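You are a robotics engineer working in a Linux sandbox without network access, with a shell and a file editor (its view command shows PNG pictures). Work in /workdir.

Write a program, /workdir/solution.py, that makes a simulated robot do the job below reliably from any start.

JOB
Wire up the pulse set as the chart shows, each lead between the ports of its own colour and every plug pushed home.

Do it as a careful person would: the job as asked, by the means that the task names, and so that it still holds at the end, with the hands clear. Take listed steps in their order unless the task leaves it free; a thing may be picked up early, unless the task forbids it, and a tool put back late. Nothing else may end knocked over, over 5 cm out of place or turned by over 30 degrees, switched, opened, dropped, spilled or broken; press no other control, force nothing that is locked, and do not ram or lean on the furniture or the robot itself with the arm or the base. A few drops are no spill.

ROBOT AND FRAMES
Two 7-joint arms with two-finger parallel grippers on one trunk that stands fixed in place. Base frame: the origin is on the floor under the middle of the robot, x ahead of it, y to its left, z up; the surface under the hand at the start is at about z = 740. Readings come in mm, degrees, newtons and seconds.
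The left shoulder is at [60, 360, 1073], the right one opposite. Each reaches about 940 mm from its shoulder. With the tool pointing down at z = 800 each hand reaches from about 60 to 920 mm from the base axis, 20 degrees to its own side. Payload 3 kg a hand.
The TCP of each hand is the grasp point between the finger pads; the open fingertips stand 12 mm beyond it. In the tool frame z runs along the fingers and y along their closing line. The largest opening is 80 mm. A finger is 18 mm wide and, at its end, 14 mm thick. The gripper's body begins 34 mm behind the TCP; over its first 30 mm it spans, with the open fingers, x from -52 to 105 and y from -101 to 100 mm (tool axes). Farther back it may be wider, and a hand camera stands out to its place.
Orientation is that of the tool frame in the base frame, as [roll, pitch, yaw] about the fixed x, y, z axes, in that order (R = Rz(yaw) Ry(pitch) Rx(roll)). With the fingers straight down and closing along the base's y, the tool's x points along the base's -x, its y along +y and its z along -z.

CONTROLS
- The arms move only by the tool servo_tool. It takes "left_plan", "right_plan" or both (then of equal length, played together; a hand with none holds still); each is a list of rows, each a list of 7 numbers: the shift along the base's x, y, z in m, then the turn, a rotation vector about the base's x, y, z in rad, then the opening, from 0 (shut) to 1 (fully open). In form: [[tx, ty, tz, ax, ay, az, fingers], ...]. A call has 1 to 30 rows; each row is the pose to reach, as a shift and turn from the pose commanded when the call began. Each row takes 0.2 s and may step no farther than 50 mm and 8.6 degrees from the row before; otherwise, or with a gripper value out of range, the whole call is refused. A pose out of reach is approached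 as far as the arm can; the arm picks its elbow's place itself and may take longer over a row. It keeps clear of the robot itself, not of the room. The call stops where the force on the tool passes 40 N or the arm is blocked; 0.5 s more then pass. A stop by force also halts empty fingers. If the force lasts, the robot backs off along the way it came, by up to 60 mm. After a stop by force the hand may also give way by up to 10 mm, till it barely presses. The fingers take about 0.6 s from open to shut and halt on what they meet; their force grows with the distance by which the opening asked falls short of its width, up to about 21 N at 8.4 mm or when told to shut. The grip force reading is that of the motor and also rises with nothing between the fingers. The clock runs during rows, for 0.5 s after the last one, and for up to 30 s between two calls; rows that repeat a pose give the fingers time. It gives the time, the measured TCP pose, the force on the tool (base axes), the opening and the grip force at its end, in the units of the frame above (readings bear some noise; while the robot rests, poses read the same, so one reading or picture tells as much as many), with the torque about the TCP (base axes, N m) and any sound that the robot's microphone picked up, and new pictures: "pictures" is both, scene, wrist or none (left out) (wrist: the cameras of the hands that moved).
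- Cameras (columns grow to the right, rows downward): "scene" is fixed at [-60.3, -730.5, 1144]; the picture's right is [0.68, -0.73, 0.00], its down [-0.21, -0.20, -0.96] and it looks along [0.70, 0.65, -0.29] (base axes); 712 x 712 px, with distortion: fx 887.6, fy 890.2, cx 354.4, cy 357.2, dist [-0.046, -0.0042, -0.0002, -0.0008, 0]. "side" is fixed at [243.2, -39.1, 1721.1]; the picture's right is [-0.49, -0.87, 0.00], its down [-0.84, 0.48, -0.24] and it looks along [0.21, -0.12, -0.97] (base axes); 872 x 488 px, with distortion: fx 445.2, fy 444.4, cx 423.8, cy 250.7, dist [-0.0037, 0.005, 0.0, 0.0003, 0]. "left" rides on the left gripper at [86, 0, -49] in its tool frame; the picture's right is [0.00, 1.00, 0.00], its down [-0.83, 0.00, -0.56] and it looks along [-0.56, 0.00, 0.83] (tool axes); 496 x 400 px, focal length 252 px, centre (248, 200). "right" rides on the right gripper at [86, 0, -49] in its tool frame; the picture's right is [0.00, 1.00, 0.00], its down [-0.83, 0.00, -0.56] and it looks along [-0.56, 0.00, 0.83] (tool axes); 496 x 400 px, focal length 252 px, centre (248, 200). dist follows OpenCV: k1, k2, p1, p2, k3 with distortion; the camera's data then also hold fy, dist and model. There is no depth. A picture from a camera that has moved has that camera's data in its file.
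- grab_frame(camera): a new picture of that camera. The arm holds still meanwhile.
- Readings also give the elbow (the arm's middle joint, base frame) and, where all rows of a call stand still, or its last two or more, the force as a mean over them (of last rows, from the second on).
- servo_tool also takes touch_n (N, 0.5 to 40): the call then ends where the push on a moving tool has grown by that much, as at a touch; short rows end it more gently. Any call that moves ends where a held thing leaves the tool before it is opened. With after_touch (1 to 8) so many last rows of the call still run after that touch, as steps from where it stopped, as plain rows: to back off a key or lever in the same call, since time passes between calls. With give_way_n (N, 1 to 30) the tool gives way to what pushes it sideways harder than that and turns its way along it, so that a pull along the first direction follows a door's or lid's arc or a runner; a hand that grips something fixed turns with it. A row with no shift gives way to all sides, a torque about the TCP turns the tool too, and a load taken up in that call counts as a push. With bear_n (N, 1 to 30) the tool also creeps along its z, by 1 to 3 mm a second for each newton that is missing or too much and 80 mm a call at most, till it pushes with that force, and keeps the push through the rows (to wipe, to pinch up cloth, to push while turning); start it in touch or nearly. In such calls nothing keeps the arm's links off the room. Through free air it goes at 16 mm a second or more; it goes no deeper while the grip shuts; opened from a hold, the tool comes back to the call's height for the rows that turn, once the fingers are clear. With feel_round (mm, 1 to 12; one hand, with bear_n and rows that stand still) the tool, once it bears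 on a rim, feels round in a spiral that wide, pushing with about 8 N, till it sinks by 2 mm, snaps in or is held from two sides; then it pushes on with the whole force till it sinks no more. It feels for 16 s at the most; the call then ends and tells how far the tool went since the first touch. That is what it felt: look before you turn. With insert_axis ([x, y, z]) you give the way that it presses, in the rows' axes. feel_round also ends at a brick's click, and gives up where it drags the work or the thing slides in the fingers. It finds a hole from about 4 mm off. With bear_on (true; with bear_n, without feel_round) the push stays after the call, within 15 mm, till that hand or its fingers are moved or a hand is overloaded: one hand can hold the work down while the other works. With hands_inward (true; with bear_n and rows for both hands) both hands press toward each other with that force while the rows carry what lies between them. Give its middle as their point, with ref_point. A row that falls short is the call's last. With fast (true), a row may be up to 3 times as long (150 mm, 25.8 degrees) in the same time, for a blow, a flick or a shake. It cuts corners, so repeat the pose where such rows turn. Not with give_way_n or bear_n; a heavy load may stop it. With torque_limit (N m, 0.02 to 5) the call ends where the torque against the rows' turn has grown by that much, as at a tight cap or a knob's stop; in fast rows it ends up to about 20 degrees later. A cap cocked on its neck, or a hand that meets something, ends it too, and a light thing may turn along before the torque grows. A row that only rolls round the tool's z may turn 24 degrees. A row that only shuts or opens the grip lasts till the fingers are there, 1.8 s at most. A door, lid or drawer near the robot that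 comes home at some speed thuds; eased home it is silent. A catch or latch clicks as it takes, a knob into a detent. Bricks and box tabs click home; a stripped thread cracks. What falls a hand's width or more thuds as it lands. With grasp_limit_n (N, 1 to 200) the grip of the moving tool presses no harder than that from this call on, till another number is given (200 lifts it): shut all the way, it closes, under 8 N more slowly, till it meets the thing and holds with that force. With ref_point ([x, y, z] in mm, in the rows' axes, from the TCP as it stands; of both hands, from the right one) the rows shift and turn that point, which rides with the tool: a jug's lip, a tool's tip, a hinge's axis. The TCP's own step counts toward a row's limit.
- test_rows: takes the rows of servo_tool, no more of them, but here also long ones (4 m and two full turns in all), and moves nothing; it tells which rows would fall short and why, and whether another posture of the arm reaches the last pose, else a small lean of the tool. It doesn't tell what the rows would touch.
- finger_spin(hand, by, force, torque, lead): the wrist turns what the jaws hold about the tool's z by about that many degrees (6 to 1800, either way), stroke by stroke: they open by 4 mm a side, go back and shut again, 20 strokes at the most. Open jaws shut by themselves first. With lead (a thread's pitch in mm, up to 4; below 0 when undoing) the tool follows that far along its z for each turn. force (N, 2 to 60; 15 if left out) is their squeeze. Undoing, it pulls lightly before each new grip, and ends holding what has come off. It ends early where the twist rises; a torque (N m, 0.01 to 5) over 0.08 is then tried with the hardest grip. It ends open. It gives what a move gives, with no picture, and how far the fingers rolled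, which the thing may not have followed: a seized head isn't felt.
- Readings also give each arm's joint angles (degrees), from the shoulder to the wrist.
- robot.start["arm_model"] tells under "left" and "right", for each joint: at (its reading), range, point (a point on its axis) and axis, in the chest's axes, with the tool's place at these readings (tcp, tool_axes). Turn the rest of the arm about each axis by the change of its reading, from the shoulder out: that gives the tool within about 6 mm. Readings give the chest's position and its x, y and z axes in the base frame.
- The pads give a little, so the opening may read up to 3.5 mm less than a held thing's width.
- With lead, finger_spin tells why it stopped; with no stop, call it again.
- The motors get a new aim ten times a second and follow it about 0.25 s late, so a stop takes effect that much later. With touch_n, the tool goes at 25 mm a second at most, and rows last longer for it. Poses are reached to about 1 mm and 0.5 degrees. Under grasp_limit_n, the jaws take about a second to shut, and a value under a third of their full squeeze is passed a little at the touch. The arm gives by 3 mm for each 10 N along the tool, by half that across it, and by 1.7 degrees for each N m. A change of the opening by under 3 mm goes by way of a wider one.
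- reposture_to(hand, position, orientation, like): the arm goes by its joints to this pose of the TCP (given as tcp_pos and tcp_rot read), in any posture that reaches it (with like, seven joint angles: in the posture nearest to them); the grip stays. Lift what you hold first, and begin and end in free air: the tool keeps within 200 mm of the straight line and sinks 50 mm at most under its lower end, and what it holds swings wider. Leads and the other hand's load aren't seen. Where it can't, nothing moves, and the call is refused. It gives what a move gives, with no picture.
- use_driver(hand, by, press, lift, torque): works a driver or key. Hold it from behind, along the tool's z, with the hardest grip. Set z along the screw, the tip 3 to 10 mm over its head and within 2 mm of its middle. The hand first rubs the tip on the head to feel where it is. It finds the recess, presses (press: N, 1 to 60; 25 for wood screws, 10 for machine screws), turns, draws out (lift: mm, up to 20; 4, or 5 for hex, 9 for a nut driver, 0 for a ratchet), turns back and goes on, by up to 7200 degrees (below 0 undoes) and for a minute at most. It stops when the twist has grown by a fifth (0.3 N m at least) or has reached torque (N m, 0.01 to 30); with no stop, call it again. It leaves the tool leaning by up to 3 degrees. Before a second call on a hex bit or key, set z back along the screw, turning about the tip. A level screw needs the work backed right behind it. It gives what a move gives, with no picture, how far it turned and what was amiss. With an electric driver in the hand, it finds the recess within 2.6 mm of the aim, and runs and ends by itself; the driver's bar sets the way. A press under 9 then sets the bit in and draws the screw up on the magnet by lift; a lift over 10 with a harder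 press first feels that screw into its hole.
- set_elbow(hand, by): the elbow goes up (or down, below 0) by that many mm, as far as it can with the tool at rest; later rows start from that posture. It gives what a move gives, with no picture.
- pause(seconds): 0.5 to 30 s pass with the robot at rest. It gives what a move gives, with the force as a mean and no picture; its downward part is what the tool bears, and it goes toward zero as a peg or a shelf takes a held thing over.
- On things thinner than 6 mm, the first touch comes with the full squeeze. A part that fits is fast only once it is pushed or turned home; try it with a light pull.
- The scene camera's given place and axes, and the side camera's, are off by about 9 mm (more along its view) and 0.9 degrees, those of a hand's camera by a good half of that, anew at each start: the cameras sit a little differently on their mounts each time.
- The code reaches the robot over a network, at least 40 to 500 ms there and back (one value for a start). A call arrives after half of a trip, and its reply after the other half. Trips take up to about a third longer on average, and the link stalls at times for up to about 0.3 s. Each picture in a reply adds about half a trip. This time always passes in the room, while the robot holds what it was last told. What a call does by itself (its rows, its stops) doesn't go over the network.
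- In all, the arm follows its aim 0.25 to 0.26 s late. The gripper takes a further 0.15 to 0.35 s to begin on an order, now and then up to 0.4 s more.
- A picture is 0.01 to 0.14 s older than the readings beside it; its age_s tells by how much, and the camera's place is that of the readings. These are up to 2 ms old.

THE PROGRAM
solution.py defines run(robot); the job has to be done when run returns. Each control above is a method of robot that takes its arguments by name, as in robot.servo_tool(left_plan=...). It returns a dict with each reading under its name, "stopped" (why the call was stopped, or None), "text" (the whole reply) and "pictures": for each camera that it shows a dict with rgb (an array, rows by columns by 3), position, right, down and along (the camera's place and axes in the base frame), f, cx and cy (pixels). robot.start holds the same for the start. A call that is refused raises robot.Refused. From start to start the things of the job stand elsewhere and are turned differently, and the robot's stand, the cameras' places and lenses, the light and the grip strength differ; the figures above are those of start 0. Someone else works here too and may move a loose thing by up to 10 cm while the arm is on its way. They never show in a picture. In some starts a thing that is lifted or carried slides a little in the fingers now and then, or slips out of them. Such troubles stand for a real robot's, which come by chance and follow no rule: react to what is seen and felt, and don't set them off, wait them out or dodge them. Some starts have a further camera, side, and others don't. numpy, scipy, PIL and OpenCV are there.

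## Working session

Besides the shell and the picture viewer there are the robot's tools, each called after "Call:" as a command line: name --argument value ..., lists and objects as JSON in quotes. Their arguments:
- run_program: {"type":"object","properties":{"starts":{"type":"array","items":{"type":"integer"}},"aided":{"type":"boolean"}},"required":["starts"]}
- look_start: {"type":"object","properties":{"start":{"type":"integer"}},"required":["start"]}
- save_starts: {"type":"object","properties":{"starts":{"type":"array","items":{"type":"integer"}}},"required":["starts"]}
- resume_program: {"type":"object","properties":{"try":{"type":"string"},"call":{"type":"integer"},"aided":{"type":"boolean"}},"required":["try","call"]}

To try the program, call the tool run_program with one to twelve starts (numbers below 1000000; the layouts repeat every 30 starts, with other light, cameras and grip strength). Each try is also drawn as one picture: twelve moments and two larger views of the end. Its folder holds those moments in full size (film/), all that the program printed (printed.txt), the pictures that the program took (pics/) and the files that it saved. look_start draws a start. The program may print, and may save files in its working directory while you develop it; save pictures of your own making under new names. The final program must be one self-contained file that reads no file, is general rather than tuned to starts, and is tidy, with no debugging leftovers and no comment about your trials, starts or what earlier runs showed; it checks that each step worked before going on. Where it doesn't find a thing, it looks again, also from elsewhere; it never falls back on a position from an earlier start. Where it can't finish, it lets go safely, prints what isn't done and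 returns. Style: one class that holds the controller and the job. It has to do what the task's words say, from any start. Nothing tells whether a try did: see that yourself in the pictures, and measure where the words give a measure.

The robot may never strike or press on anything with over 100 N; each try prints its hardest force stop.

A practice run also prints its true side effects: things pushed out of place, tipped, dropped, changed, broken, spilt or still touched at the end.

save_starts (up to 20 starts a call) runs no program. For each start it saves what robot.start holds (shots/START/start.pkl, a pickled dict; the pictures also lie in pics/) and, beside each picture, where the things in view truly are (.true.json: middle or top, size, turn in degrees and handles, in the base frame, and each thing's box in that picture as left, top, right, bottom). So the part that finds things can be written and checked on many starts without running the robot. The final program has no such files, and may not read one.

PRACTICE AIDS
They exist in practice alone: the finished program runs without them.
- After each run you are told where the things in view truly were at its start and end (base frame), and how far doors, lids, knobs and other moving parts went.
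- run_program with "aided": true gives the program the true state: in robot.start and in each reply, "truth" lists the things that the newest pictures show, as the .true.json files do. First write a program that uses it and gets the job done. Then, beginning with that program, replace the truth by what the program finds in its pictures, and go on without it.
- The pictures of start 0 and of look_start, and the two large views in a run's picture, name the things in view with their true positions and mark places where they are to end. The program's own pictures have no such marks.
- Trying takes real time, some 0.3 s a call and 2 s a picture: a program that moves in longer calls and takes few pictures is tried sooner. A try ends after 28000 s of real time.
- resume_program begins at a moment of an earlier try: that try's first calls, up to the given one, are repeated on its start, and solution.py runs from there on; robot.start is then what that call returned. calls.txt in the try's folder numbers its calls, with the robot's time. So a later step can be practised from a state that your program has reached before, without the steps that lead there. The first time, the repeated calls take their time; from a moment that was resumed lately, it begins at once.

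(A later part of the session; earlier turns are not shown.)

```bash
cd /workdir && cat > /tmp/tab.py <<'E'
import re,sys,numpy as np
for s in (0,3,4,7):
    L=open(f'/workdir/runs/007_start{s}/printed.txt').read().split('\n')
    last=None;row=[]
    for l in L:
        if l.startswith('CONNECT'): name=l.split()[1:3]; row=[]
        m=re.search(r'#(\d+) .* [lr] (\[.*?\]) (\[.*?\]) F (\[.*?\])',l)
        if m: last=(int(m[1]),eval(m[2]),eval(m[3]),eval(m[4]))
        if l.startswith('STATE') and ('push' in l or 'entered' in l or 'pulled' in l):
            d=float(l.split()[5]); y=np.radians(last[2][2]+180); F=last[3]
            row.append('%4.1f(%4.1f,%4.1f,%4.1f)%s'%(d,-(F[0]*np.cos(y)+F[1]*np.sin(y)),-F[0]*np.sin(y)+F[1]*np.cos(y),F[2],'*' if 'SNAP' in l else ' '))
            if 'entered' in l: c=last[0]
        if l.startswith('STATE pulled'): print(s,c,name[0][:4],name[1][:3],' '.join(row))
E
python3 /tmp/tab.py
```

```text
0 34 gree con  9.7( 2.3,-1.2,-0.1)   3.1( 9.1,-3.5, 4.7)   1.1(11.4,-2.5, 6.6)   0.5(11.6,-3.7, 6.5)*  0.6(-3.6, 0.6,-1.5) 
0 54 gree box 11.0( 0.8,-0.2,-0.9)   5.9( 1.3, 0.3,-1.7)   5.0( 4.5, 0.2, 3.1)   5.0( 5.4,-0.9, 5.2)   4.0( 5.5,-0.5, 4.7)  18.1(-0.1,-0.2, 0.3) 
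0 75 oran con  7.8( 1.8,-1.2, 2.2)  -0.2(10.4,-0.5, 4.4)* -0.2(-5.2, 1.1,-1.1) 
0 93 oran box  9.3( 2.1,-0.7, 0.2)   6.3( 1.0, 0.5,-1.1)   5.3( 4.1,-0.0, 2.8)   4.3( 6.0,-0.1, 5.0)   4.3( 8.1, 0.5, 7.1)  18.2( 0.2, 0.3,-0.3) 
0 115 blac con  6.3( 4.7, 2.2, 1.9)   1.3( 7.2, 2.0, 2.0)*  2.1(-2.9,-1.3,-2.7) 
0 133 blac box -81.2(-0.7, 0.7, 1.0)  -82.1( 0.1, 0.0,-0.4)  -83.1(-0.0,-0.3,-0.3)  -83.1(-0.4, 0.2, 0.5)  -84.0(-0.1, 0.2,-0.2)  -70.1( 0.0,-0.0,-0.0) 
0 154 blue con 144.9( 0.1,-0.1, 0.1)  144.9( 0.1,-0.5, 0.2)  144.9( 0.1,-0.3, 0.1)  144.9(-0.1, 0.1,-0.1)  144.9( 0.1, 0.1,-0.2)  144.9( 0.0, 0.0,-0.0) 
3 34 gree con  8.3( 2.6, 1.0, 1.7)   1.5( 7.1,-1.4, 3.7)*  2.4(-3.5, 1.8,-0.7) 
3 52 gree box  8.6( 1.6, 0.1, 0.4)   5.5( 1.7,-0.4, 0.0)   5.6( 2.5, 0.1,-0.3)   4.5( 3.7, 0.7, 2.0)   4.5( 5.1,-0.3, 4.7)  19.6(-0.0,-0.0,-0.2) 
3 73 oran con 14.5( 5.4,-0.0, 0.6)  14.0( 5.0,-0.7, 0.6)  14.2( 5.7,-0.0, 0.7)  14.2( 5.5,-1.2, 1.1)  13.4( 5.8,-0.9, 0.5)  26.4( 0.2,-0.3, 0.1) 
3 94 oran box 11.1( 0.8,-0.8, 1.0)   4.0( 6.6, 0.6, 3.3)   1.1( 6.5, 0.8, 3.6)*  2.0(-2.9, 0.5,-0.9) 
3 114 blac con 228.4(-0.2,-0.0,-0.2)  221.4(-0.6, 0.2,-0.2)  218.5( 0.3,-0.2,-0.2)  215.5(-0.1, 0.0,-0.3)  212.6( 0.2, 0.0, 0.2)  227.4( 0.3, 0.4,-0.1) 
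3 135 blac box  8.6( 4.0,-0.1, 0.2)   5.5( 4.2,-0.7, 0.5)   5.5( 5.4,-0.4, 2.3)   4.5( 5.3, 0.8, 3.3)   4.5( 6.6,-0.4, 5.7)  15.4( 0.1, 0.3,-0.2) 
3 177 blue box 13.8( 4.4,-0.6, 0.2)  13.5( 2.7,-0.1, 0.1)  13.9( 3.4,-0.3, 0.5)  14.0( 3.2,-0.3, 0.3)  13.5( 3.2,-0.7, 0.5)  27.8(-0.1, 0.1,-0.4) 
4 34 gree con  9.6( 2.3, 1.3,-1.9)   4.0( 4.2,-4.2,-1.0)   3.2( 4.6,-2.8, 1.2)   4.4( 6.6,-2.9, 3.6)   2.4(10.0,-3.5, 8.4)   3.4(-1.5, 2.4,-3.2) 
4 55 gree box 38.3(-0.3,-0.2, 0.0)  38.3(-0.2,-0.0,-0.2)  38.3( 0.2, 0.0, 0.0)  38.3(-0.2, 0.3,-0.1)  38.3( 0.1,-0.0,-0.2)  38.3(-0.4, 0.1,-0.1) 
4 76 oran con  9.9( 2.5,-1.5,-0.6)   4.3( 5.2,-1.8, 0.8)   3.3( 7.6,-2.7, 4.1)   0.3( 9.0,-4.4, 8.9)*  0.5(-4.2, 0.9,-1.9) 
4 96 oran box 13.6( 4.5, 0.1, 1.0)  14.2( 3.2, 0.6, 0.6)  14.2( 3.2, 0.3, 0.6)  14.3( 2.9, 0.4, 0.1)  14.4( 2.8, 0.7, 0.3)  28.6( 0.1,-0.0,-0.1) 
4 118 blac con  4.9( 3.8, 0.6, 1.0)   3.4( 6.0, 1.7, 3.3)   0.5( 6.7, 0.6, 5.9)*  1.0(-3.1,-1.5,-1.0) 
4 137 blac box  6.4( 5.2, 0.6, 1.0)   3.4( 4.5,-0.3, 0.2)   2.3( 5.7, 0.2, 2.8)   0.3( 7.2, 0.7, 5.7)*  0.3(-2.7, 0.4,-0.9) 
4 157 blue con 14.2( 5.9, 0.7, 1.3)  13.6( 5.8, 0.0, 0.4)  13.6( 7.0, 0.4, 1.7)  13.8( 6.3, 0.8, 0.9)  13.8( 5.8, 0.4, 0.8)  26.7(-0.0, 0.0,-0.5) 
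4 178 blue box 10.0( 2.5, 0.6, 0.2)   4.0( 3.0, 0.1, 0.9)   3.0( 5.3, 0.6, 3.4)   2.0( 5.9,-0.6, 5.2)  -0.0( 8.3, 0.0, 8.6)*  0.0(-2.7, 0.6,-0.1) 
7 34 gree con 10.7( 2.5,-0.4,-1.6)   3.2( 3.6,-3.1,-1.2)   2.3( 7.0,-3.7, 3.0)   0.3( 9.5,-3.6, 5.6)* -0.5(-3.6, 0.8,-1.8) 
7 54 gree box 13.9( 2.8,-0.3,-0.1)  14.0( 2.6, 0.3, 0.2)  14.0( 2.8, 0.4, 0.6)  14.0( 2.6, 0.3, 0.6)  14.0( 2.2, 0.2, 0.5)  27.0(-0.0,-0.1,-0.2) 
7 75 oran con 14.0( 7.3,-1.8, 0.7)  14.4( 5.3,-0.5, 0.2)  14.5( 5.7, 0.2, 0.6)  13.8( 6.8,-0.8, 2.0)  13.8( 5.1,-0.3, 0.2)  26.8( 0.1,-0.3, 0.1) 
7 96 oran box  7.4( 1.7,-0.8, 0.1)   4.3( 2.7, 0.1, 0.0)   4.3( 3.4, 0.4, 0.4)   4.3( 6.1,-1.4, 5.2)   2.3( 6.4,-0.6, 7.0)   3.3(-1.6, 0.2,-2.0) 
7 118 blac con 24.5(-0.3,-0.0,-0.2)  17.6(-0.1,-0.3,-0.1)  14.6( 0.1,-0.1, 0.1)  11.6(-0.2, 0.2, 0.0)   9.6( 3.4,-0.4, 0.8)  23.6(-0.1, 0.2, 0.1) 
7 139 blac box  6.1( 4.3, 0.1, 1.3)   5.1( 6.2, 0.4, 1.2)   4.0( 5.1, 0.2, 2.9)   2.0( 6.7, 0.7, 5.3)   0.0( 8.4, 0.1, 7.2)*  1.1(-1.3, 0.8,-2.2) 
7 160 blue con 31.8(-0.1,-0.1,-0.2)  19.8(-0.0, 0.1,-0.3)  16.8(-0.1, 0.1,-0.1)  13.8(-0.1,-0.2,-0.1)  12.9( 5.1, 0.7, 0.8)  26.8( 0.1,-0.4, 0.2) 
7 181 blue box 10.6( 2.3, 0.5, 0.3)   4.5( 3.0,-0.3, 0.6)   4.6( 4.6,-0.2, 2.3)   4.5( 5.6, 0.3, 4.6)   3.6( 5.7,-0.3, 4.5)   4.6(-1.6, 0.6,-1.8) 
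```

```bash
cd /workdir && cat dev/base.py; cat dev/p3.py | head -60; sed -n '/CONNECT green box/,/CONNECT orange controller/p' runs/007_start0/printed.txt | grep -v err | cut -c1-200
```

```text
import numpy as np, pickle, time
from scipy.spatial.transform import Rotation as Rot

def rz(d): return Rot.from_euler('z', d, degrees=True).as_matrix()
def ry(d): return Rot.from_euler('y', d, degrees=True).as_matrix()
def rx(d): return Rot.from_euler('x', d, degrees=True).as_matrix()
DOWN = np.diag([-1., 1., -1.])
def ori(yaw=0, pitch=0, roll=0):
    return rz(yaw) @ ry(pitch) @ rx(roll) @ DOWN

class B:
    def __init__(s, robot):
        s.r = robot; s.last = robot.start; s.log = [('start', robot.start)]
        s.grip = {h: s.last[h+'_opening']/80 if s.last[h+'_gripper_force']<5 else 0. for h in ('left','right')}
        s.grip = {h: min(1,g) for h,g in s.grip.items()}
    def pos(s, h): return np.array(s.last[h+'_tcp_pos'], float)
    def rot(s, h): return Rot.from_euler('xyz', s.last[h+'_tcp_rot'], degrees=True).as_matrix()
    def note(s, tag, r, h):
        if h+'_tcp_pos' in r: s.last = r
        s.log.append((tag, r))
        print(len(s.log)-1, tag, 't', r.get('time_s'), h, r.get(h+'_tcp_pos'), r.get(h+'_tcp_rot'), 'F', r.get(h+'_mean force',r.get(h+'_wrist_force')), 'M', r.get(h+'_moment'), 'o', r.get(h+'_opening'), r.get(h+'_gripper_force'), 'STOP', r.get('stopped'))
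        known = ('time_s','left_','right_','chest','truth','left joints','right joints')
        ex = [l for l in r['text'].split('\n') if not l.startswith(known)]
        if ex: print('     ', [e[:300] for e in ex])
        return r
    def rows(s, h, rows, tag='', **kw):
        return s.note(tag, s.r.servo_tool(**{h+'_plan': [list(map(float, r)) for r in rows]}, **kw), h)
    def shift(s, h, d, w=(0,0,0), grip=None, step=35, hold=0, tag='', **kw):
        if grip is not None: s.grip[h] = grip/80
        d = np.array(d, float); w = np.array(w, float)
        n = int(max(1, np.ceil(np.linalg.norm(d)/step), np.ceil(np.degrees(np.linalg.norm(w))/7)))
        n = min(n, 30-hold)
        rows = [[*(d*k/n/1000), *(w*k/n), s.grip[h]] for k in range(1, n+1)]
        return s.rows(h, rows+[rows[-1]]*hold, tag, **kw)
    def go(s, h, p, R=None, **kw):
        w = (0,0,0) if R is None else Rot.from_matrix(R @ s.rot(h).T).as_rotvec()
        return s.shift(h, np.array(p)-s.pos(h), w, **kw)
    def snap(s, h, tag='snap'):
        r = s.r.grab_frame(camera=h)
        r = dict(r); r['_last'] = {k:v for k,v in s.last.items() if k not in('pictures','truth','_last')}
        s.log.append((tag, r)); print(len(s.log)-1, tag, list(r))
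        return r
    def tr(s,*names):
        t=[r for _,r in s.log if r.get('truth')][-1]['truth']
        print('     TRUTH',[(x['name'],x['centre'],x['yaw'],x['tilt']) for x in t if x['name'] in names])
    def save(s):
        pickle.dump(s.log, open('log.pkl', 'wb'))

def run(robot):
    b = B(robot)
    try: probe(b, robot)
    finally: b.save()
def probe(b, robot):
    known={}
    def upd():
        for _,r in b.log:
            for t in r.get('truth') or []: known[t['name']]=t
    upd()
    park={'left':[400,420,1000],'right':[400,-420,1000]}
    leads=[t for t in robot.start['truth'] if 'plug' in t['name']]
    mid=np.mean([t['centre'] for t in leads],0)
    for h in park: b.go(h,park[h],ori())
    for h,names,sg in (('right',['orange palm pad','tone speaker','pulse controller'],-1),('left',['blue palm pad','battery pack'],1)):
        for y in (280,150,0):
            b.go(h,[mid[0]+40,mid[1]+sg*y,900],ori(),hold=2,pictures='wrist',tag='over')
        upd()
        for n in names:
            t=known[n]; yaw=t['yaw']+90; v=rz(yaw)[:,0]; w=rz(yaw)[:,1]
            f=np.array(t['centre'])-v*t['size'][1]/2; f[2]=766
            for dy,d,z in ((-25,45,830),(25,45,830),(0,45,795)):
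                b.go(h,[*(f-rz(yaw+dy)[:,0]*d)[:2],z],ori(yaw+dy),grip=80,hold=3,pictures='wrist',tag='port '+n)
            b.go(h,f-v*20+[0,0,12],ori(yaw),grip=20,hold=2)
            b.shift(h,v*20,step=2,touch_n=2,tag='touch '+n)
            for N in (3,4,5,6,7,8,10,12,15):
                b.shift(h,-v*3,hold=1)
                r=b.shift(h,v*10,step=1,touch_n=N,tag=f'push {N}')
                if not r['stopped']: break
            print('RESULT',n,'slides below',N)
            b.shift(h,-v*30+[0,0,70])
        b.go(h,park[h],ori())
CONNECT green box namespace(pos=array([ 508.2686463 , -300.31800164,  746.        ]), yaw=-43.0)
   #42 connect>look>move 124.5 r [543.1, -331.9, 819.7] [-180.0, -0.1, 137.2] F [0.04, -0.52, 0.23] o 80.3 {'pictures': 'wrist'}
   #43 connect>look>move 126.0 r [506.9, -299.7, 819.8] [180.0, 0.1, 137.1] F [-0.39, 0.38, 0.2] o 23.4 {'pictures': 'wrist'}
   #44 connect>look>move 127.5 r [506.7, -299.9, 782.9] [180.0, 0.1, 137.1] F [0.08, 0.04, -0.09] o 23.4 {'pictures': 'wrist'}
   #45 run>connect>move 129.6 r [507.9, -301.2, 756.2] [180.0, 0.1, 137.1] F [-0.6, -0.4, 0.6] o 23.4 {'touch_n': 4}
   #46 run>connect>move 131.1 r [507.9, -301.2, 756.2] [180.0, 0.1, 137.1] F [-0.19, 0.06, 0.09] o 12.7 
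   #47 connect>look>move 132.3 r [507.9, -301.2, 756.2] [180.0, 0.1, 137.1] F [-0.02, -0.04, -0.14] o 12.7 {'pictures': 'wrist'}
TIP [-28.6680894   0.          9.7      ]
   #48 connect>look>move 133.8 r [508.2, -302.4, 813.3] [180.0, 0.1, 137.1] F [-0.33, 0.23, 0.22] o 12.7 {'pictures': 'wrist'}
   #49 connect>look>move 135.9 r [506.9, -255.4, 815.1] [179.9, 0.1, 170.6] F [0.1, -0.18, -0.2] o 12.6 {'pictures': 'wrist'}
PORT NOT SEEN
   #50 connect>look>move 140.0 r [524.0, -258.4, 774.7] [179.9, 0.0, 170.6] F [0.0, -0.08, -0.06] o 12.6 {'pictures': 'wrist'}
        ring [0.96 0.48 0.  ] -0.18 1.0 0.02
   #51 connect>look>move 141.5 r [535.0, -259.0, 776.4] [179.9, 0.0, 170.6] F [-0.07, -0.05, -0.41] o 12.6 {'pictures': 'wrist'}
        ring [-0.18  0.08  0.  ] -0.09 0.9583333333333334 0.07
   #52 connect>look>move 143.1 r [543.0, -260.8, 776.2] [179.9, 0.0, 170.6] F [0.06, -0.04, 0.06] o 12.6 {'pictures': 'wrist'}
        ring [-0.78 -0.05  0.  ] -0.03 0.6458333333333334 0.02
   #53 connect>look>move 144.4 r [549.6, -260.9, 775.6] [179.9, 0.1, 170.6] F [0.17, 0.1, -0.13] o 12.6 {'pictures': 'wrist'}
GAP [-2.98  0.49 -0.05]
STATE before short of home 17.1 [625.0, -274.0, 765.0] -10.0 in hand [-0.6 -0.  -9.6] 
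   #54 connect>look>move 146.5 r [555.7, -262.4, 775.0] [179.9, 0.0, 170.6] F [-0.84, -0.03, -0.88] o 12.6 {'pictures': 'wrist'}
STATE entered short of home 11.0 [625.0, -274.0, 765.0] -10.0 in hand [-0.8  0.4 -9. ] 
   #55 connect>look>move 148.4 r [568.0, -264.2, 775.2] [179.9, 0.0, 170.6] F [-1.24, 0.54, -1.68] o 12.6 {'pictures': 'wrist'}
STATE push0 short of home 5.9 [633.0, -275.0, 765.0] -10.0 in hand [-0.   0.4 -9.2] 
   #56 connect>look>move 149.9 r [571.3, -264.9, 774.6] [179.9, 0.1, 170.7] F [-4.37, 0.87, 3.11] o 12.6 {'pictures': 'wrist'}
STATE push1 short of home 5.0 [635.0, -276.0, 765.0] -10.0 in hand [-0.3  0.  -8.6] 
   #57 connect>look>move 151.4 r [573.8, -265.0, 774.7] [-180.0, 0.2, 170.5] F [-5.53, -0.03, 5.2] o 12.6 {'pictures': 'wrist'}
STATE push2 short of home 5.0 [637.0, -276.0, 765.0] -10.0 in hand [-0.8  0.  -9.7] 
   #58 connect>look>move 152.9 r [576.9, -265.3, 774.8] [-180.0, 0.2, 170.6] F [-5.47, 0.35, 4.65] o 12.6 {'pictures': 'wrist'}
STATE push3 short of home 4.0 [640.0, -276.0, 765.0] -10.0 in hand [ 0.   0.5 -9.8] 
RESULT green box FAIL
   #59 connect>look>move 155.7 r [562.1, -262.9, 775.4] [179.9, 0.1, 170.6] F [0.09, -0.17, 0.27] o 12.6 {'pictures': 'wrist'}
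STATE pulled short of home 18.1 [639.0, -276.0, 765.0] -10.0 in hand [-0.1  0.  -9.4] 
   #60 run>connect>move 157.6 r [562.1, -262.9, 775.4] [179.9, 0.0, 170.6] F [-0.06, 0.22, -0.02] o 22.3 
   #61 connect>look>move 159.0 r [562.1, -262.5, 820.4] [179.9, 0.0, 170.6] F [-0.38, -0.25, 0.4] o 22.3 {'pictures': 'wrist'}
STATE left short of home 14.0 [639.0, -276.0, 765.0] -10.0 in hand [  4.1   5.3 -74.4] 
   #62 run>look>move 161.1 r [519.6, -149.2, 889.6] [179.9, -8.0, 180.0] F [-0.19, 0.17, 0.46] o 80.1 {'pictures': 'wrist'}
CONNECT orange controller namespace(pos=array([ 530.00745385, -146.12186934,  746.        ]), yaw=7.0)
```

```bash
cd /workdir && cat > dev/e0.py <<'E'
import numpy as np
from scipy.spatial.transform import Rotation as Rot
class E:
    def __init__(s,robot,box,colour,tip=(29,9.5)):
        s.r=robot; s.now=robot.start; s.box=box; s.colour=colour
        s.h='left' if s.now['left_opening']<20 else 'right'
        y=np.radians(s.now[s.h+'_tcp_rot'][2]+180)
        s.A=Rot.from_euler('z',y).as_matrix(); s.p0=s.pos(); s.grip=0; s.tip=tip; s.out=[]
    def pos(s): return np.array(s.now[s.h+'_tcp_pos'])
    def F(s): return np.array(s.now.get(s.h+'_mean force',s.now[s.h+'_wrist_force']))@s.A
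    def go(s,rows,tag='',pic=False,**kw):
        R=[]
        for r in rows:
            r=list(r)+[0]*(6-len(r))
            R.append([*map(float,s.A@r[:3]/1000),*map(float,s.A@np.radians(r[3:6])),float(r[6]/80 if len(r)>6 else s.grip/80)])
        if len(r)>6: s.grip=r[6]
        if 'ref_point' in kw: kw['ref_point']=[float(v) for v in s.A@kw['ref_point']]
        s.now=s.r.servo_tool(**{s.h+'_plan':R},pictures='wrist' if pic else 'none',**kw)
        ex=[l[:200] for l in s.now['text'].split('\n') if not l.startswith(('time_s','left_','right_','chest','truth','left joints','right joints'))]
        st=''
        if pic:
            T=s.now['truth']; b=[t for t in T if t['name']==s.box]
            p=min([t for t in T if t['name']==s.colour+' plug'],key=lambda t:np.linalg.norm(np.array(t['centre'])-s.pos()))
            if b:
                b=b[0]; u=Rot.from_euler('z',b['yaw']+90,degrees=True).as_matrix()[:,0]
                st='short %.1f box %s %s tilt %s plug tilt %s'%(-((np.array(p['centre'])-b['centre'])@u+b['size'][1]/2+(16 if s.colour=='black' else 14)),b['centre'],b['yaw']+90,b['tilt'],p['tilt'])
        print(tag,((s.pos()-s.p0)@s.A).round(1),'F',s.F().round(1),'M',(np.array(s.now[s.h+'_moment'])@s.A).round(2),'o',s.now[s.h+'_opening'],st,ex or '')
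        return 'snap' in s.now['text']
np.set_printoptions(suppress=True)
E
cat > /tmp/e.py <<'E'
def run(robot):
    e=E(robot,'pulse controller','orange')
    e.go([[-2,0,0]]*4,pic=True)
    for sg,n in ((1,14),(-1,14)):
        for k in range(n):
            F=e.F()
            e.go([[.5*sg,.07*F[1],.1*F[2]]]*5,'in' if sg>0 else 'out',pic=k==n-1)
            if sg>0 and e.F()[0]<-4.6:
                e.go([[0,0,0]]*3,pic=True); break
E
cat dev/e0.py /tmp/e.py > solution.py
```

```text
(no output)
```

Call:
resume_program --try "007_start0" --call 75 --aided true

```text
start 0: the program ran to its end; ended at 228 s after 27 calls; force stops 0; side effects: orange lead a is still touched; picture: runs/008_start0/film.png
truly, at the start (base frame, mm): black lead middle [455.0, 14.0, 743.0]; black plug middle [534.0, -53.0, 746.0], turned -103.0 degrees; black plug middle [556.0, 38.0, 746.0], turned -103.0 degrees; blue lead middle [342.0, 54.0, 742.0]; blue plug middle [465.0, -95.0, 746.0], turned -101.0 degrees; blue plug middle [511.0, 149.0, 746.0], turned -101.0 degrees; orange lead middle [399.0, -288.0, 742.0]; orange plug middle [531.0, -146.0, 746.0], turned -83.0 degrees; orange plug middle [561.0, -394.0, 746.0], turned -83.0 degrees; green lead middle [392.0, -270.0, 743.0]; green plug middle [472.0, -200.0, 746.0], turned -75.0 degrees; green plug middle [495.0, -290.0, 746.0], turned -75.0 degrees; tone speaker middle [625.0, -274.0, 765.0], turned -100.0 degrees; orange palm pad middle [700.0, -404.0, 770.0], turned -94.0 degrees; battery pack middle [678.0, 46.0, 763.0], turned -92.0 degrees; blue palm pad middle [717.0, 164.0, 770.0], turned -80.0 degrees
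truly, at the end (base frame, mm): black lead middle [455.0, 14.0, 743.0]; black plug middle [534.0, -53.0, 746.0], turned -103.0 degrees; black plug middle [556.0, 38.0, 746.0], turned -103.0 degrees; blue lead middle [342.0, 54.0, 742.0]; blue plug middle [465.0, -95.0, 746.0], turned -101.0 degrees; blue plug middle [511.0, 149.0, 746.0], turned -101.0 degrees; orange lead middle [436.0, -281.0, 745.0]; orange plug middle [603.0, -144.0, 766.0], turned -84.0 degrees; orange plug middle [561.0, -394.0, 746.0], turned -83.0 degrees; green lead middle [501.0, -207.0, 749.0]; green plug middle [618.0, -189.0, 766.0], turned -85.0 degrees; green plug middle [568.0, -258.0, 746.0], turned -94.0 degrees; pulse controller middle [680.0, -113.0, 765.0], turned -84.0 degrees; tone speaker middle [639.0, -276.0, 765.0], turned -100.0 degrees; battery pack middle [678.0, 46.0, 763.0], turned -92.0 degrees; bear board middle [470.0, 590.0, 754.0], turned -90.0 degrees
 [-0.9 -0.   0. ] F [ 2.4 -1.   0. ] M [-0.   -0.02 -0.02] o 12.3 short 8.8 box [680.0, -113.0, 765.0] 6.0 tilt 0 plug tilt 91 
in [-1.  0.  0.] F [ 0.6 -0.4  0.4] M [-0.02 -0.04  0.01] o 12.3  
in [-1.  0.  0.] F [ 0.4 -0.1  0.1] M [-0.   -0.03 -0.01] o 12.3  
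in [-0.9 -0.2  0.1] F [-1.9  1.6  0.2] M [0.  0.  0.1] o 12.3  
in [-0.1 -0.3  0.3] F [-2.3  1.   0.3] M [ 0.01 -0.01  0.07] o 12.3  
in [ 1.  -0.4  0.3] F [-1.9  1.2  0.2] M [ 0.01 -0.02  0.06] o 12.3  
in [ 1.  -0.4  0.3] F [-2.3  1.   0.2] M [0.04 0.01 0.04] o 12.3  
in [ 1.  -0.4  0.3] F [-2.   1.1 -0.3] M [0.02 0.02 0.02] o 12.3  
in [ 1.5 -0.3  0.4] F [-3.6  1.   0.7] M [ 0.03 -0.01  0.02] o 12.3  
in [ 1.8 -0.3  0.4] F [-4.1  1.   0.7] M [0.   0.03 0.04] o 12.3  
in [ 1.8 -0.3  0.4] F [-4.1  0.8  0.5] M [-0.02  0.02  0.01] o 12.3  
in [ 2.7 -0.2  0.3] F [-5.5 -0.3  1.6] M [ 0.    0.03 -0.04] o 12.3  
 [ 2.7 -0.2  0.3] F [-5.5 -0.5  1.6] M [ 0.    0.02 -0.03] o 12.3 short 4.9 box [680.0, -113.0, 765.0] 6.0 tilt 0 plug tilt 90 
out [ 2.7 -0.1  0.3] F [-3.  -0.5  1. ] M [-0.   -0.02 -0.03] o 12.3  
out [ 2.7 -0.2  0.3] F [-0.2  0.4 -2.6] M [ 0.02  0.06 -0.01] o 12.3  
out [ 2.7 -0.2  0.3] F [-0.5 -0.1 -0.5] M [-0.01  0.01 -0.01] o 12.3  
out [ 2.7 -0.2  0.2] F [ 2.4  1.3 -1.2] M [0.   0.02 0.07] o 12.3  
out [ 2.7 -0.2  0.2] F [ 2.5  1.4 -1.2] M [0.01 0.02 0.03] o 12.3  
out [ 2.2 -0.1  0.2] F [ 2.8  0.6 -1.2] M [ 0.01 -0.    0.01] o 12.3  
out [ 1.5 -0.3  0.2] F [ 2.7  0.2 -1.1] M [0.   0.01 0.03] o 12.3  
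out [ 1.5 -0.3  0.2] F [ 2.9  0.1 -1.3] M [ 0.01 -0.    0.01] o 12.3  
out [0.5 0.1 0.2] F [ 1.9 -1.9 -0.2] M [-0.02 -0.04 -0.04] o 12.3  
out [-0.8 -0.   0.3] F [ 1.8 -2.  -0.9] M [-0.03 -0.04 -0.09] o 12.3  
out [-0.8 -0.   0.3] F [ 1.9 -2.3 -0.8] M [-0.01 -0.01 -0.09] o 12.3  
out [-1.2 -0.1  0.1] F [ 2.1 -1.3  0.9] M [-0.05 -0.06 -0.05] o 12.3  
out [-2.6 -0.   0.1] F [ 0.  -0.9  0.6] M [ 0.02  0.01 -0.07] o 12.3  
out [-2.6  0.1  0.1] F [-0.2 -1.   0.3] M [-0.02 -0.03 -0.04] o 12.3 short 10.8 box [680.0, -113.0, 765.0] 6.0 tilt 0 plug tilt 91
```

```bash
cd /workdir && cat > /tmp/e.py <<'E'
def run(robot):
    e=E(robot,'tone speaker','green')
    e.go([[k,0,-.3] for k in range(1,9)]+[[8,0,-.3]]*3,pic=True)
    ref=[22,0,-9.5]
    for name,ax,amp in (('roll',0,8),('yaw',2,3),('pitch',1,3)):
        rows=[]
        for k in range(1,25):
            w=[0,0,0]; w[ax]=amp*np.sin(k*np.pi/4)
            rows.append([k*.2,0,0,*w])
        if e.go(rows+[rows[-1]]*3,name,pic=True,ref_point=ref): return
    e.go([[-k,0,0] for k in range(1,7)]+[[-6,0,0]]*3,'back',pic=True)
    if e.go([[24,0,0]]*3,'fast',pic=True): return
E
cat dev/e0.py /tmp/e.py > solution.py
```

```text
(no output)
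```

Call:
resume_program --try "007_start0" --call 54 --aided true

```text
start 0: the program ran to its end; ended at 172 s after 6 calls; force stops 0; side effects: green lead b is still touched; picture: runs/009_start0/film.png
truly, at the start (base frame, mm): black lead middle [455.0, 14.0, 743.0]; black plug middle [534.0, -53.0, 746.0], turned -103.0 degrees; black plug middle [556.0, 38.0, 746.0], turned -103.0 degrees; blue lead middle [342.0, 54.0, 742.0]; blue plug middle [465.0, -95.0, 746.0], turned -101.0 degrees; blue plug middle [511.0, 149.0, 746.0], turned -101.0 degrees; orange lead middle [399.0, -288.0, 742.0]; orange plug middle [531.0, -146.0, 746.0], turned -83.0 degrees; orange plug middle [561.0, -394.0, 746.0], turned -83.0 degrees; green lead middle [392.0, -270.0, 743.0]; green plug middle [472.0, -200.0, 746.0], turned -75.0 degrees; green plug middle [495.0, -290.0, 746.0], turned -75.0 degrees; tone speaker middle [625.0, -274.0, 765.0], turned -100.0 degrees; orange palm pad middle [700.0, -404.0, 770.0], turned -94.0 degrees; battery pack middle [678.0, 46.0, 763.0], turned -92.0 degrees; blue palm pad middle [717.0, 164.0, 770.0], turned -80.0 degrees
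truly, at the end (base frame, mm): black lead middle [455.0, 14.0, 743.0]; black plug middle [534.0, -53.0, 746.0], turned -103.0 degrees; black plug middle [556.0, 38.0, 746.0], turned -103.0 degrees; blue lead middle [342.0, 54.0, 742.0]; blue plug middle [465.0, -95.0, 746.0], turned -101.0 degrees; blue plug middle [511.0, 149.0, 746.0], turned -101.0 degrees; orange lead middle [399.0, -288.0, 742.0]; orange plug middle [531.0, -146.0, 746.0], turned -83.0 degrees; orange plug middle [561.0, -394.0, 746.0], turned -83.0 degrees; green lead middle [514.0, -219.0, 753.0]; green plug middle [618.0, -189.0, 766.0], turned -85.0 degrees; green plug middle [596.0, -269.0, 766.0], turned -99.0 degrees; tone speaker middle [655.0, -278.0, 765.0], turned -99.0 degrees; orange palm pad middle [700.0, -404.0, 770.0], turned -94.0 degrees; pulse controller middle [680.0, -113.0, 765.0], turned -84.0 degrees; bear board middle [470.0, 590.0, 754.0], turned -90.0 degrees
 [ 8.3 -0.6  0.4] F [-2.4 -0.2 -1.1] M [0.   0.06 0.  ] o 12.3 short 5.9 box [628.0, -275.0, 765.0] -9.0 tilt 0 plug tilt 91 
roll [12.9  0.2  0.2] F [-0.8  0.4 -0.3] M [ 0.03 -0.01  0.05] o 12.3 short 4.8 box [632.0, -274.0, 765.0] -10.0 tilt 0 plug tilt 91 
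yaw [18.4  0.4  0.2] F [-0.9  0.6 -0. ] M [-0.    0.01  0.01] o 12.3 short 4.8 box [637.0, -275.0, 765.0] -10.0 tilt 0 plug tilt 91 
pitch [23.4 -0.4  0.1] F [-1.5 -0.3 -0.3] M [-0.01  0.04 -0.03] o 12.3 short 4.8 box [642.0, -276.0, 765.0] -9.0 tilt 0 plug tilt 91 
back [17.8  0.   0. ] F [1.9 0.1 0.3] M [ 0.01 -0.04  0.03] o 12.3 short 5.9 box [638.0, -276.0, 765.0] -9.0 tilt 0 plug tilt 91 
fast [40.9  0.3  0.1] F [-4.3 -0.   3.7] M [-0.02 -0.   -0.01] o 12.3 short 0.7 box [655.0, -278.0, 765.0] -9.0 tilt 0 plug tilt 91 ['heard: snap']
```

```bash
cd /workdir && cat > /tmp/e.py <<'E'
def run(robot):
    e=E(robot,'tone speaker','green')
    e.go([[k,0,-.3] for k in range(1,4)]+[[3,0,-.3]]*3,pic=True)
    for L in (9,12,15,18,21):
        if e.go([[L,0,0]]*3,'fast %d'%L,pic=True): return
        e.go([[-k,0,0] for k in range(1,7)]+[[-6,0,0]]*3,'back',pic=True)
E
cat dev/e0.py /tmp/e.py > solution.py
```

```text
(no output)
```

Call:
resume_program --try "007_start0" --call 54 --aided true

```text
start 0: the program ran to its end; ended at 168 s after 11 calls; force stops 0; side effects: green lead b is still touched; picture: runs/010_start0/film.png
truly, at the start (base frame, mm): black lead middle [455.0, 14.0, 743.0]; black plug middle [534.0, -53.0, 746.0], turned -103.0 degrees; black plug middle [556.0, 38.0, 746.0], turned -103.0 degrees; blue lead middle [342.0, 54.0, 742.0]; blue plug middle [465.0, -95.0, 746.0], turned -101.0 degrees; blue plug middle [511.0, 149.0, 746.0], turned -101.0 degrees; orange lead middle [399.0, -288.0, 742.0]; orange plug middle [531.0, -146.0, 746.0], turned -83.0 degrees; orange plug middle [561.0, -394.0, 746.0], turned -83.0 degrees; green lead middle [392.0, -270.0, 743.0]; green plug middle [472.0, -200.0, 746.0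], turned -75.0 degrees; green plug middle [495.0, -290.0, 746.0], turned -75.0 degrees; tone speaker middle [625.0, -274.0, 765.0], turned -100.0 degrees; orange palm pad middle [700.0, -404.0, 770.0], turned -94.0 degrees; battery pack middle [678.0, 46.0, 763.0], turned -92.0 degrees; blue palm pad middle [717.0, 164.0, 770.0], turned -80.0 degrees
truly, at the end (base frame, mm): black lead middle [455.0, 14.0, 743.0]; black plug middle [534.0, -53.0, 746.0], turned -103.0 degrees; black plug middle [556.0, 38.0, 746.0], turned -103.0 degrees; blue lead middle [342.0, 54.0, 742.0]; blue plug middle [465.0, -95.0, 746.0], turned -101.0 degrees; blue plug middle [511.0, 149.0, 746.0], turned -101.0 degrees; orange lead middle [399.0, -288.0, 742.0]; orange plug middle [531.0, -146.0, 746.0], turned -83.0 degrees; orange plug middle [561.0, -394.0, 746.0], turned -83.0 degrees; green lead middle [517.0, -224.0, 753.0]; green plug middle [618.0, -189.0, 766.0], turned -85.0 degrees; green plug middle [605.0, -269.0, 766.0], turned -99.0 degrees; tone speaker middle [665.0, -280.0, 765.0], turned -100.0 degrees; orange palm pad middle [700.0, -404.0, 770.0], turned -94.0 degrees; pulse controller middle [680.0, -113.0, 765.0], turned -84.0 degrees; purple peg middle [370.0, 399.0, 761.0], turned 90.0 degrees
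 [ 3.5  0.4 -0.1] F [-1.8 -0.1 -0.8] M [0.   0.04 0.01] o 12.3 short 7.9 box [626.0, -274.0, 765.0] -10.0 tilt 0 plug tilt 91 
fast 9 [13.6 -0.2  0.1] F [-3.9 -0.4  2.1] M [-0.02  0.02  0.02] o 12.3 short 4.9 box [632.0, -275.0, 765.0] -9.0 tilt 0 plug tilt 91 
back [6.7 0.2 0.1] F [ 1.9 -0.7 -0.7] M [ 0.01  0.   -0.03] o 12.3 short 5.0 box [626.0, -274.0, 765.0] -10.0 tilt 0 plug tilt 91 
fast 12 [17.6 -0.2  0.5] F [-1.2  0.2 -1.6] M [-0.    0.09  0.01] o 12.3 short 5.9 box [637.0, -276.0, 765.0] -9.0 tilt 0 plug tilt 91 
back [13.7 -0.5  0.3] F [ 1.9 -0.1  0.1] M [-0.   -0.04 -0.03] o 12.3 short 4.8 box [633.0, -275.0, 765.0] -9.0 tilt 0 plug tilt 91 
fast 15 [27.9  0.2  0. ] F [-1.2 -0.1  0.6] M [0.01 0.04 0.  ] o 12.3 short 4.8 box [647.0, -277.0, 765.0] -9.0 tilt 0 plug tilt 91 
back [23.6  0.6  0.1] F [ 1.8 -0.9 -0.2] M [ 0.01  0.02 -0.02] o 12.3 short 5.9 box [643.0, -276.0, 765.0] -10.0 tilt 0 plug tilt 91 
fast 18 [39.6  2.7  0.1] F [-3.6 -0.4  1.4] M [-0.02  0.02 -0.04] o 12.3 short 2.0 box [656.0, -277.0, 765.0] -10.0 tilt 0 plug tilt 91 
back [33.9 -0.7  0.1] F [ 2.4  0.5 -0.5] M [0.   0.   0.02] o 12.3 short 1.7 box [650.0, -277.0, 765.0] -8.0 tilt 0 plug tilt 91 
fast 21 [53.7 -0.6  0.2] F [-1.2  0.2 -1.6] M [0.03 0.06 0.05] o 12.3 short 1.7 box [669.0, -281.0, 765.0] -9.0 tilt 0 plug tilt 91 
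back [49.3  0.9  0.6] F [ 0.5  0.  -2.7] M [-0.    0.03  0.03] o 12.3 short 2.0 box [665.0, -280.0, 765.0] -10.0 tilt 0 plug tilt 91
```

Call:
resume_program --try "007_start3" --call 52 --aided true

```text
start 3: the program ran to its end; ended at 165 s after 11 calls; force stops 0; side effects: green lead b is still touched; picture: runs/011_start3/film.png
truly, at the start (base frame, mm): black lead middle [504.0, 4.0, 744.0]; black plug middle [604.0, -23.0, 746.0], turned -79.0 degrees; black plug middle [585.0, 68.0, 746.0], turned -78.0 degrees; blue lead middle [528.0, 109.0, 742.0]; blue plug middle [683.0, -8.0, 746.0], turned -87.0 degrees; blue plug middle [670.0, 241.0, 746.0], turned -87.0 degrees; orange lead middle [533.0, -167.0, 742.0]; orange plug middle [681.0, -43.0, 746.0], turned -90.0 degrees; orange plug middle [681.0, -292.0, 746.0], turned -90.0 degrees; green lead middle [598.0, -186.0, 743.0]; green plug middle [700.0, -159.0, 746.0], turned -101.0 degrees; green plug middle [682.0, -250.0, 746.0], turned -101.0 degrees; blue palm pad middle [806.0, 263.0, 770.0], turned -67.0 degrees; yellow peg middle [520.0, 391.0, 761.0], turned 90.0 degrees; orange palm pad middle [803.0, -294.0, 770.0], turned -81.0 degrees; blue peg middle [480.0, 391.0, 761.0], turned 90.0 degrees
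truly, at the end (base frame, mm): black lead middle [504.0, 4.0, 744.0]; black plug middle [604.0, -23.0, 746.0], turned -79.0 degrees; black plug middle [585.0, 68.0, 746.0], turned -78.0 degrees; blue lead middle [528.0, 109.0, 742.0]; blue plug middle [683.0, -8.0, 746.0], turned -87.0 degrees; blue plug middle [670.0, 241.0, 746.0], turned -87.0 degrees; orange lead middle [533.0, -167.0, 742.0]; orange plug middle [681.0, -43.0, 746.0], turned -90.0 degrees; orange plug middle [681.0, -292.0, 746.0], turned -90.0 degrees; green lead middle [667.0, -155.0, 753.0]; green plug middle [729.0, -93.0, 766.0], turned -94.0 degrees; green plug middle [783.0, -187.0, 766.0], turned -83.0 degrees; tone speaker middle [847.0, -179.0, 765.0], turned -83.0 degrees; orange palm pad middle [803.0, -294.0, 770.0], turned -81.0 degrees; pulse controller middle [805.0, -29.0, 765.0], turned -94.0 degrees; orange peg middle [480.0, 427.0, 761.0], turned 90.0 degrees
 [2.3 0.1 0.2] F [-3.3 -0.1  1. ] M [-0.01 -0.01  0.  ] o 12.0 short 5.6 box [801.0, -185.0, 765.0] 8.0 tilt 0 plug tilt 90 
fast 9 [12.3  1.1  0.2] F [-1.9 -0.4  0.2] M [0.01 0.04 0.01] o 12.0 short 5.5 box [810.0, -184.0, 765.0] 7.0 tilt 0 plug tilt 90 
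back [ 7.3 -0.2  0.3] F [ 0.8  0.1 -1.9] M [0.01 0.04 0.02] o 12.0 short 5.6 box [805.0, -185.0, 765.0] 8.0 tilt 0 plug tilt 90 
fast 12 [18.   0.6  0.1] F [-2.3 -0.6  0.2] M [-0.   -0.01  0.  ] o 12.0 short 4.5 box [815.0, -183.0, 765.0] 7.0 tilt 0 plug tilt 90 
back [13.9  0.8  0.1] F [ 2.1  0.1 -0.3] M [-0.02 -0.04 -0.01] o 12.0 short 5.5 box [812.0, -184.0, 765.0] 7.0 tilt 0 plug tilt 90 
fast 15 [27.  -0.6  1.4] F [-0.4 -0.4 -2. ] M [ 0.02  0.11 -0.02] o 12.0 short 5.5 box [825.0, -183.0, 766.0] 7.0 tilt 1 plug tilt 90 
back [22.2  0.4  0.2] F [ 1.9  0.2 -0.8] M [-0.06  0.03 -0.01] o 12.0 short 5.5 box [820.0, -183.0, 765.0] 7.0 tilt 0 plug tilt 90 
fast 18 [38.8  0.1  0.6] F [-0.6 -0.1 -1.5] M [0.   0.09 0.  ] o 12.0 short 5.5 box [837.0, -181.0, 765.0] 7.0 tilt 0 plug tilt 90 
back [33.5 -0.5  0.4] F [-0.1  0.  -2.4] M [0.03 0.05 0.01] o 12.0 short 5.6 box [831.0, -182.0, 765.0] 8.0 tilt 0 plug tilt 90 
fast 21 [54.8  1.1  0.3] F [-1.5 -0.5 -0.4] M [-0.01  0.03 -0.01] o 12.0 short 4.4 box [852.0, -179.0, 765.0] 7.0 tilt 0 plug tilt 90 
back [49.4  0.5  0.6] F [-0.2  0.  -2.2] M [-0.03  0.03  0.  ] o 12.0 short 5.5 box [847.0, -179.0, 765.0] 7.0 tilt 0 plug tilt 90
```

```bash
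cd /workdir && cat > /tmp/e.py <<'E'
def run(robot):
    e=E(robot,'tone speaker','green')
    e.go([[k,0,-.3] for k in range(1,7)]+[[6,0,-.3]]*3,pic=True)
    for N in (4,8,11,14,17):
        e.go([[0,0,0]]*5,'bear %d'%N,bear_n=N)
        e.go([[0,0,0]]*3,'after')
        if e.go([[k*.5,0,0] for k in range(1,11)]+[[5,0,0]]*3,'push %d'%N,pic=True,bear_n=N): return
E
cat dev/e0.py /tmp/e.py > solution.py
```

```text
(no output)
```

Call:
resume_program --try "007_start0" --call 54 --aided true

```text
start 0: the program ran to its end; ended at 161 s after 7 calls; force stops 0; side effects: green lead b is still touched; picture: runs/012_start0/film.png
truly, at the start (base frame, mm): black lead middle [455.0, 14.0, 743.0]; black plug middle [534.0, -53.0, 746.0], turned -103.0 degrees; black plug middle [556.0, 38.0, 746.0], turned -103.0 degrees; blue lead middle [342.0, 54.0, 742.0]; blue plug middle [465.0, -95.0, 746.0], turned -101.0 degrees; blue plug middle [511.0, 149.0, 746.0], turned -101.0 degrees; orange lead middle [399.0, -288.0, 742.0]; orange plug middle [531.0, -146.0, 746.0], turned -83.0 degrees; orange plug middle [561.0, -394.0, 746.0], turned -83.0 degrees; green lead middle [392.0, -270.0, 743.0]; green plug middle [472.0, -200.0, 746.0], turned -75.0 degrees; green plug middle [495.0, -290.0, 746.0], turned -75.0 degrees; tone speaker middle [625.0, -274.0, 765.0], turned -100.0 degrees; orange palm pad middle [700.0, -404.0, 770.0], turned -94.0 degrees; battery pack middle [678.0, 46.0, 763.0], turned -92.0 degrees; blue palm pad middle [717.0, 164.0, 770.0], turned -80.0 degrees
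truly, at the end (base frame, mm): black lead middle [455.0, 14.0, 743.0]; black plug middle [534.0, -53.0, 746.0], turned -103.0 degrees; black plug middle [556.0, 38.0, 746.0], turned -103.0 degrees; blue lead middle [342.0, 54.0, 742.0]; blue plug middle [465.0, -95.0, 746.0], turned -101.0 degrees; blue plug middle [511.0, 149.0, 746.0], turned -101.0 degrees; orange lead middle [399.0, -288.0, 742.0]; orange plug middle [531.0, -146.0, 746.0], turned -83.0 degrees; orange plug middle [561.0, -394.0, 746.0], turned -83.0 degrees; green lead middle [503.0, -208.0, 753.0]; green plug middle [618.0, -189.0, 766.0], turned -85.0 degrees; green plug middle [570.0, -264.0, 766.0], turned -99.0 degrees; tone speaker middle [628.0, -274.0, 765.0], turned -100.0 degrees; pulse controller middle [680.0, -113.0, 765.0], turned -84.0 degrees; orange palm pad middle [700.0, -404.0, 770.0], turned -94.0 degrees; purple peg middle [370.0, 399.0, 761.0], turned 90.0 degrees
 [ 5.5 -0.1 -0.1] F [-3.2 -0.7  0.5] M [-0.    0.02 -0.01] o 12.3 short 5.9 box [626.0, -274.0, 765.0] -10.0 tilt 0 plug tilt 91 
bear 4 [ 5.9 -0.1 -0.3] F [-4.2  0.1  3.8] M [-0.01 -0.1   0.01] o 12.3  
after [ 5.9 -0.1 -0.3] F [-4.2  0.5  3.8] M [-0.   -0.04  0.01] o 12.3  
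push 4 [10.  -0.1  0. ] F [-6.5 -0.   3.7] M [ 0.04 -0.03  0.02] o 12.3 short 3.8 box [628.0, -274.0, 765.0] -10.0 tilt 0 plug tilt 91 
bear 8 [10.4  0.  -0.1] F [-7.1 -1.3  7.6] M [ 0.01 -0.1  -0.01] o 12.3  
after [10.4  0.  -0.1] F [-6.6 -1.5  7.7] M [ 0.03 -0.12 -0.06] o 12.3  
push 8 [13.9 -0.   0. ] F [-10.2  -0.2   7.8] M [-0.   -0.06 -0.01] o 12.3 short -0.1 box [628.0, -274.0, 765.0] -10.0 tilt 0 plug tilt 91 ['heard: snap']
```

Call:
resume_program --try "007_start3" --call 52 --aided true

```text
start 3: the program ran to its end; ended at 159 s after 7 calls; force stops 0; side effects: green lead b is still touched; picture: runs/013_start3/film.png
truly, at the start (base frame, mm): black lead middle [504.0, 4.0, 744.0]; black plug middle [604.0, -23.0, 746.0], turned -79.0 degrees; black plug middle [585.0, 68.0, 746.0], turned -78.0 degrees; blue lead middle [528.0, 109.0, 742.0]; blue plug middle [683.0, -8.0, 746.0], turned -87.0 degrees; blue plug middle [670.0, 241.0, 746.0], turned -87.0 degrees; orange lead middle [533.0, -167.0, 742.0]; orange plug middle [681.0, -43.0, 746.0], turned -90.0 degrees; orange plug middle [681.0, -292.0, 746.0], turned -90.0 degrees; green lead middle [598.0, -186.0, 743.0]; green plug middle [700.0, -159.0, 746.0], turned -101.0 degrees; green plug middle [682.0, -250.0, 746.0], turned -101.0 degrees; blue palm pad middle [806.0, 263.0, 770.0], turned -67.0 degrees; yellow peg middle [520.0, 391.0, 761.0], turned 90.0 degrees; orange palm pad middle [803.0, -294.0, 770.0], turned -81.0 degrees; blue peg middle [480.0, 391.0, 761.0], turned 90.0 degrees
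truly, at the end (base frame, mm): black lead middle [504.0, 4.0, 744.0]; black plug middle [604.0, -23.0, 746.0], turned -79.0 degrees; black plug middle [585.0, 68.0, 746.0], turned -78.0 degrees; blue lead middle [528.0, 109.0, 742.0]; blue plug middle [683.0, -8.0, 746.0], turned -87.0 degrees; blue plug middle [670.0, 241.0, 746.0], turned -87.0 degrees; orange lead middle [533.0, -167.0, 742.0]; orange plug middle [681.0, -43.0, 746.0], turned -90.0 degrees; orange plug middle [681.0, -292.0, 746.0], turned -90.0 degrees; green lead middle [648.0, -149.0, 753.0]; green plug middle [729.0, -93.0, 766.0], turned -94.0 degrees; green plug middle [751.0, -192.0, 766.0], turned -83.0 degrees; tone speaker middle [809.0, -184.0, 765.0], turned -83.0 degrees; orange palm pad middle [803.0, -294.0, 770.0], turned -81.0 degrees; pulse controller middle [805.0, -29.0, 765.0], turned -94.0 degrees; pink peg middle [480.0, 463.0, 761.0], turned 90.0 degrees
 [6.6 0.1 0.2] F [-3.8  0.4  0.2] M [-0.01  0.02  0.02] o 12.0 short 5.5 box [805.0, -185.0, 765.0] 8.0 tilt 0 plug tilt 90 
bear 4 [6.7 0.  0.1] F [-4.4 -0.2  3.3] M [ 0.   -0.04  0.02] o 12.0  
after [6.7 0.  0.1] F [-4.2 -0.4  3. ] M [ 0.02 -0.02  0.  ] o 12.0  
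push 4 [12.   0.2  0.1] F [-5.   0.1  4.1] M [-0.02 -0.04 -0.01] o 12.0 short 3.6 box [808.0, -184.0, 765.0] 8.0 tilt 0 plug tilt 90 
bear 8 [12.5  0.2 -0.1] F [-6.3 -0.8  7. ] M [-0.02 -0.17 -0.04] o 12.0  
after [12.5  0.2 -0.1] F [-6.2 -1.1  7.4] M [-0.02 -0.17 -0.03] o 12.0  
push 8 [16.8  0.3 -0.1] F [-8.3 -0.3  8.1] M [-0.   -0.09  0.04] o 12.0 short -0.5 box [809.0, -184.0, 765.0] 7.0 tilt 0 plug tilt 90 ['heard: snap']
```

```bash
cd /workdir && cat > /tmp/e.py <<'E'
def run(robot):
    e=E(robot,'','')
    T=robot.start['truth']; d=lambda t:np.linalg.norm(np.array(t['centre'])-e.pos())
    e.colour=min([t for t in T if 'plug' in t['name']],key=d)['name'].split()[0]
    e.box=min([t for t in T if t['name'].split()[-1] in('pad','pack','speaker','controller')],key=d)['name']
    e.go([[k,0,0] for k in range(1,3)]+[[2,0,0]]*3,pic=True)
    for N in (8,10,12):
        if e.go([[0,0,0]]*2+[[k*.5,0,0] for k in range(1,21)]+[[10,0,0]]*3,'push %d'%N,pic=True,bear_n=N): break
    print(e.now['text'][:1500] if 0 else '')
    e.go([[0,0,0]]*3,'after')
    e.go([[0,0,2]]*4,'up')
    e.go([[-k*.5,0,0] for k in range(1,13)]+[[-6,0,0]]*3,'pull',pic=True,bear_n=4)
    e.go([[0,0,0,22]]*4,'open',pic=True)
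E
cat dev/e0.py /tmp/e.py > solution.py
```

```text
(no output)
```

Call:
resume_program --try "007_start0" --call 93 --aided true

```text
start 0: the program crashed; ended at 232 s after 6 calls; force stops 0; side effects: orange lead b is still touched; picture: runs/014_start0/film.png
truly, at the start (base frame, mm): black lead middle [455.0, 14.0, 743.0]; black plug middle [534.0, -53.0, 746.0], turned -103.0 degrees; black plug middle [556.0, 38.0, 746.0], turned -103.0 degrees; blue lead middle [342.0, 54.0, 742.0]; blue plug middle [465.0, -95.0, 746.0], turned -101.0 degrees; blue plug middle [511.0, 149.0, 746.0], turned -101.0 degrees; orange lead middle [399.0, -288.0, 742.0]; orange plug middle [531.0, -146.0, 746.0], turned -83.0 degrees; orange plug middle [561.0, -394.0, 746.0], turned -83.0 degrees; green lead middle [392.0, -270.0, 743.0]; green plug middle [472.0, -200.0, 746.0], turned -75.0 degrees; green plug middle [495.0, -290.0, 746.0], turned -75.0 degrees; tone speaker middle [625.0, -274.0, 765.0], turned -100.0 degrees; orange palm pad middle [700.0, -404.0, 770.0], turned -94.0 degrees; battery pack middle [678.0, 46.0, 763.0], turned -92.0 degrees; blue palm pad middle [717.0, 164.0, 770.0], turned -80.0 degrees
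truly, at the end (base frame, mm): black lead middle [455.0, 14.0, 743.0]; black plug middle [534.0, -53.0, 746.0], turned -103.0 degrees; black plug middle [556.0, 38.0, 746.0], turned -103.0 degrees; blue lead middle [342.0, 54.0, 742.0]; blue plug middle [465.0, -95.0, 746.0], turned -101.0 degrees; blue plug middle [511.0, 149.0, 746.0], turned -101.0 degrees; orange lead middle [470.0, -275.0, 748.0]; orange plug middle [615.0, -143.0, 766.0], turned -84.0 degrees; orange plug middle [623.0, -397.0, 765.0], turned -94.0 degrees; green lead middle [502.0, -207.0, 748.0]; green plug middle [619.0, -189.0, 766.0], turned -84.0 degrees; green plug middle [568.0, -258.0, 746.0], turned -94.0 degrees; orange palm pad middle [702.0, -403.0, 770.0], turned -94.0 degrees; tone speaker middle [639.0, -276.0, 765.0], turned -100.0 degrees; purple peg middle [370.0, 399.0, 761.0], turned 90.0 degrees; green peg middle [330.0, 399.0, 761.0], turned 90.0 degrees
 [1.6 0.8 0.2] F [-2.8  0.  -1.8] M [-0.02  0.05  0.  ] o 12.3 short 9.4 box [701.0, -404.0, 770.0] -5.0 tilt 0 plug tilt 90 
push 8 [10.7  0.5 -0.4] F [-10.8   0.8   8.6] M [ 0.03 -0.05  0.03] o 12.3 short 0.3 box [701.0, -404.0, 770.0] -5.0 tilt 0 plug tilt 91 ['heard: snap']

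after [10.7  0.5 -0.4] F [-10.4   1.1   7.9] M [ 0.02 -0.04  0.01] o 12.3  
up [11.8  0.5 -0.4] F [-5.8 -0.2  2.7] M [-0.    0.04 -0.01] o 12.3  
pull [10.6  0.5 -0.7] F [ 5.4 -0.1  4.3] M [-0.03 -0.14  0.03] o 12.3 short 0.2 box [702.0, -403.0, 770.0] -4.0 tilt 0 plug tilt 92 
Traceback (most recent call last):
  File "solution.py", line 42, in run
    e.go([[0,0,0,22]]*4,'open',pic=True)
    ~~~~^^^^^^^^^^^^^^^^^^^^^^^^^^^^^^^^
  File "solution.py", line 18, in go
    s.now=s.r.servo_tool(**{s.h+'_plan':R},pictures='wrist' if pic else 'none',**kw)
          ~~~~~~~~~~~~~~^^^^^^^^^^^^^^^^^^^^^^^^^^^^^^^^^^^^^^^^^^^^^^^^^^^^^^^^^^^^
Refused: row 1 steps farther than a row can; nothing moved
```

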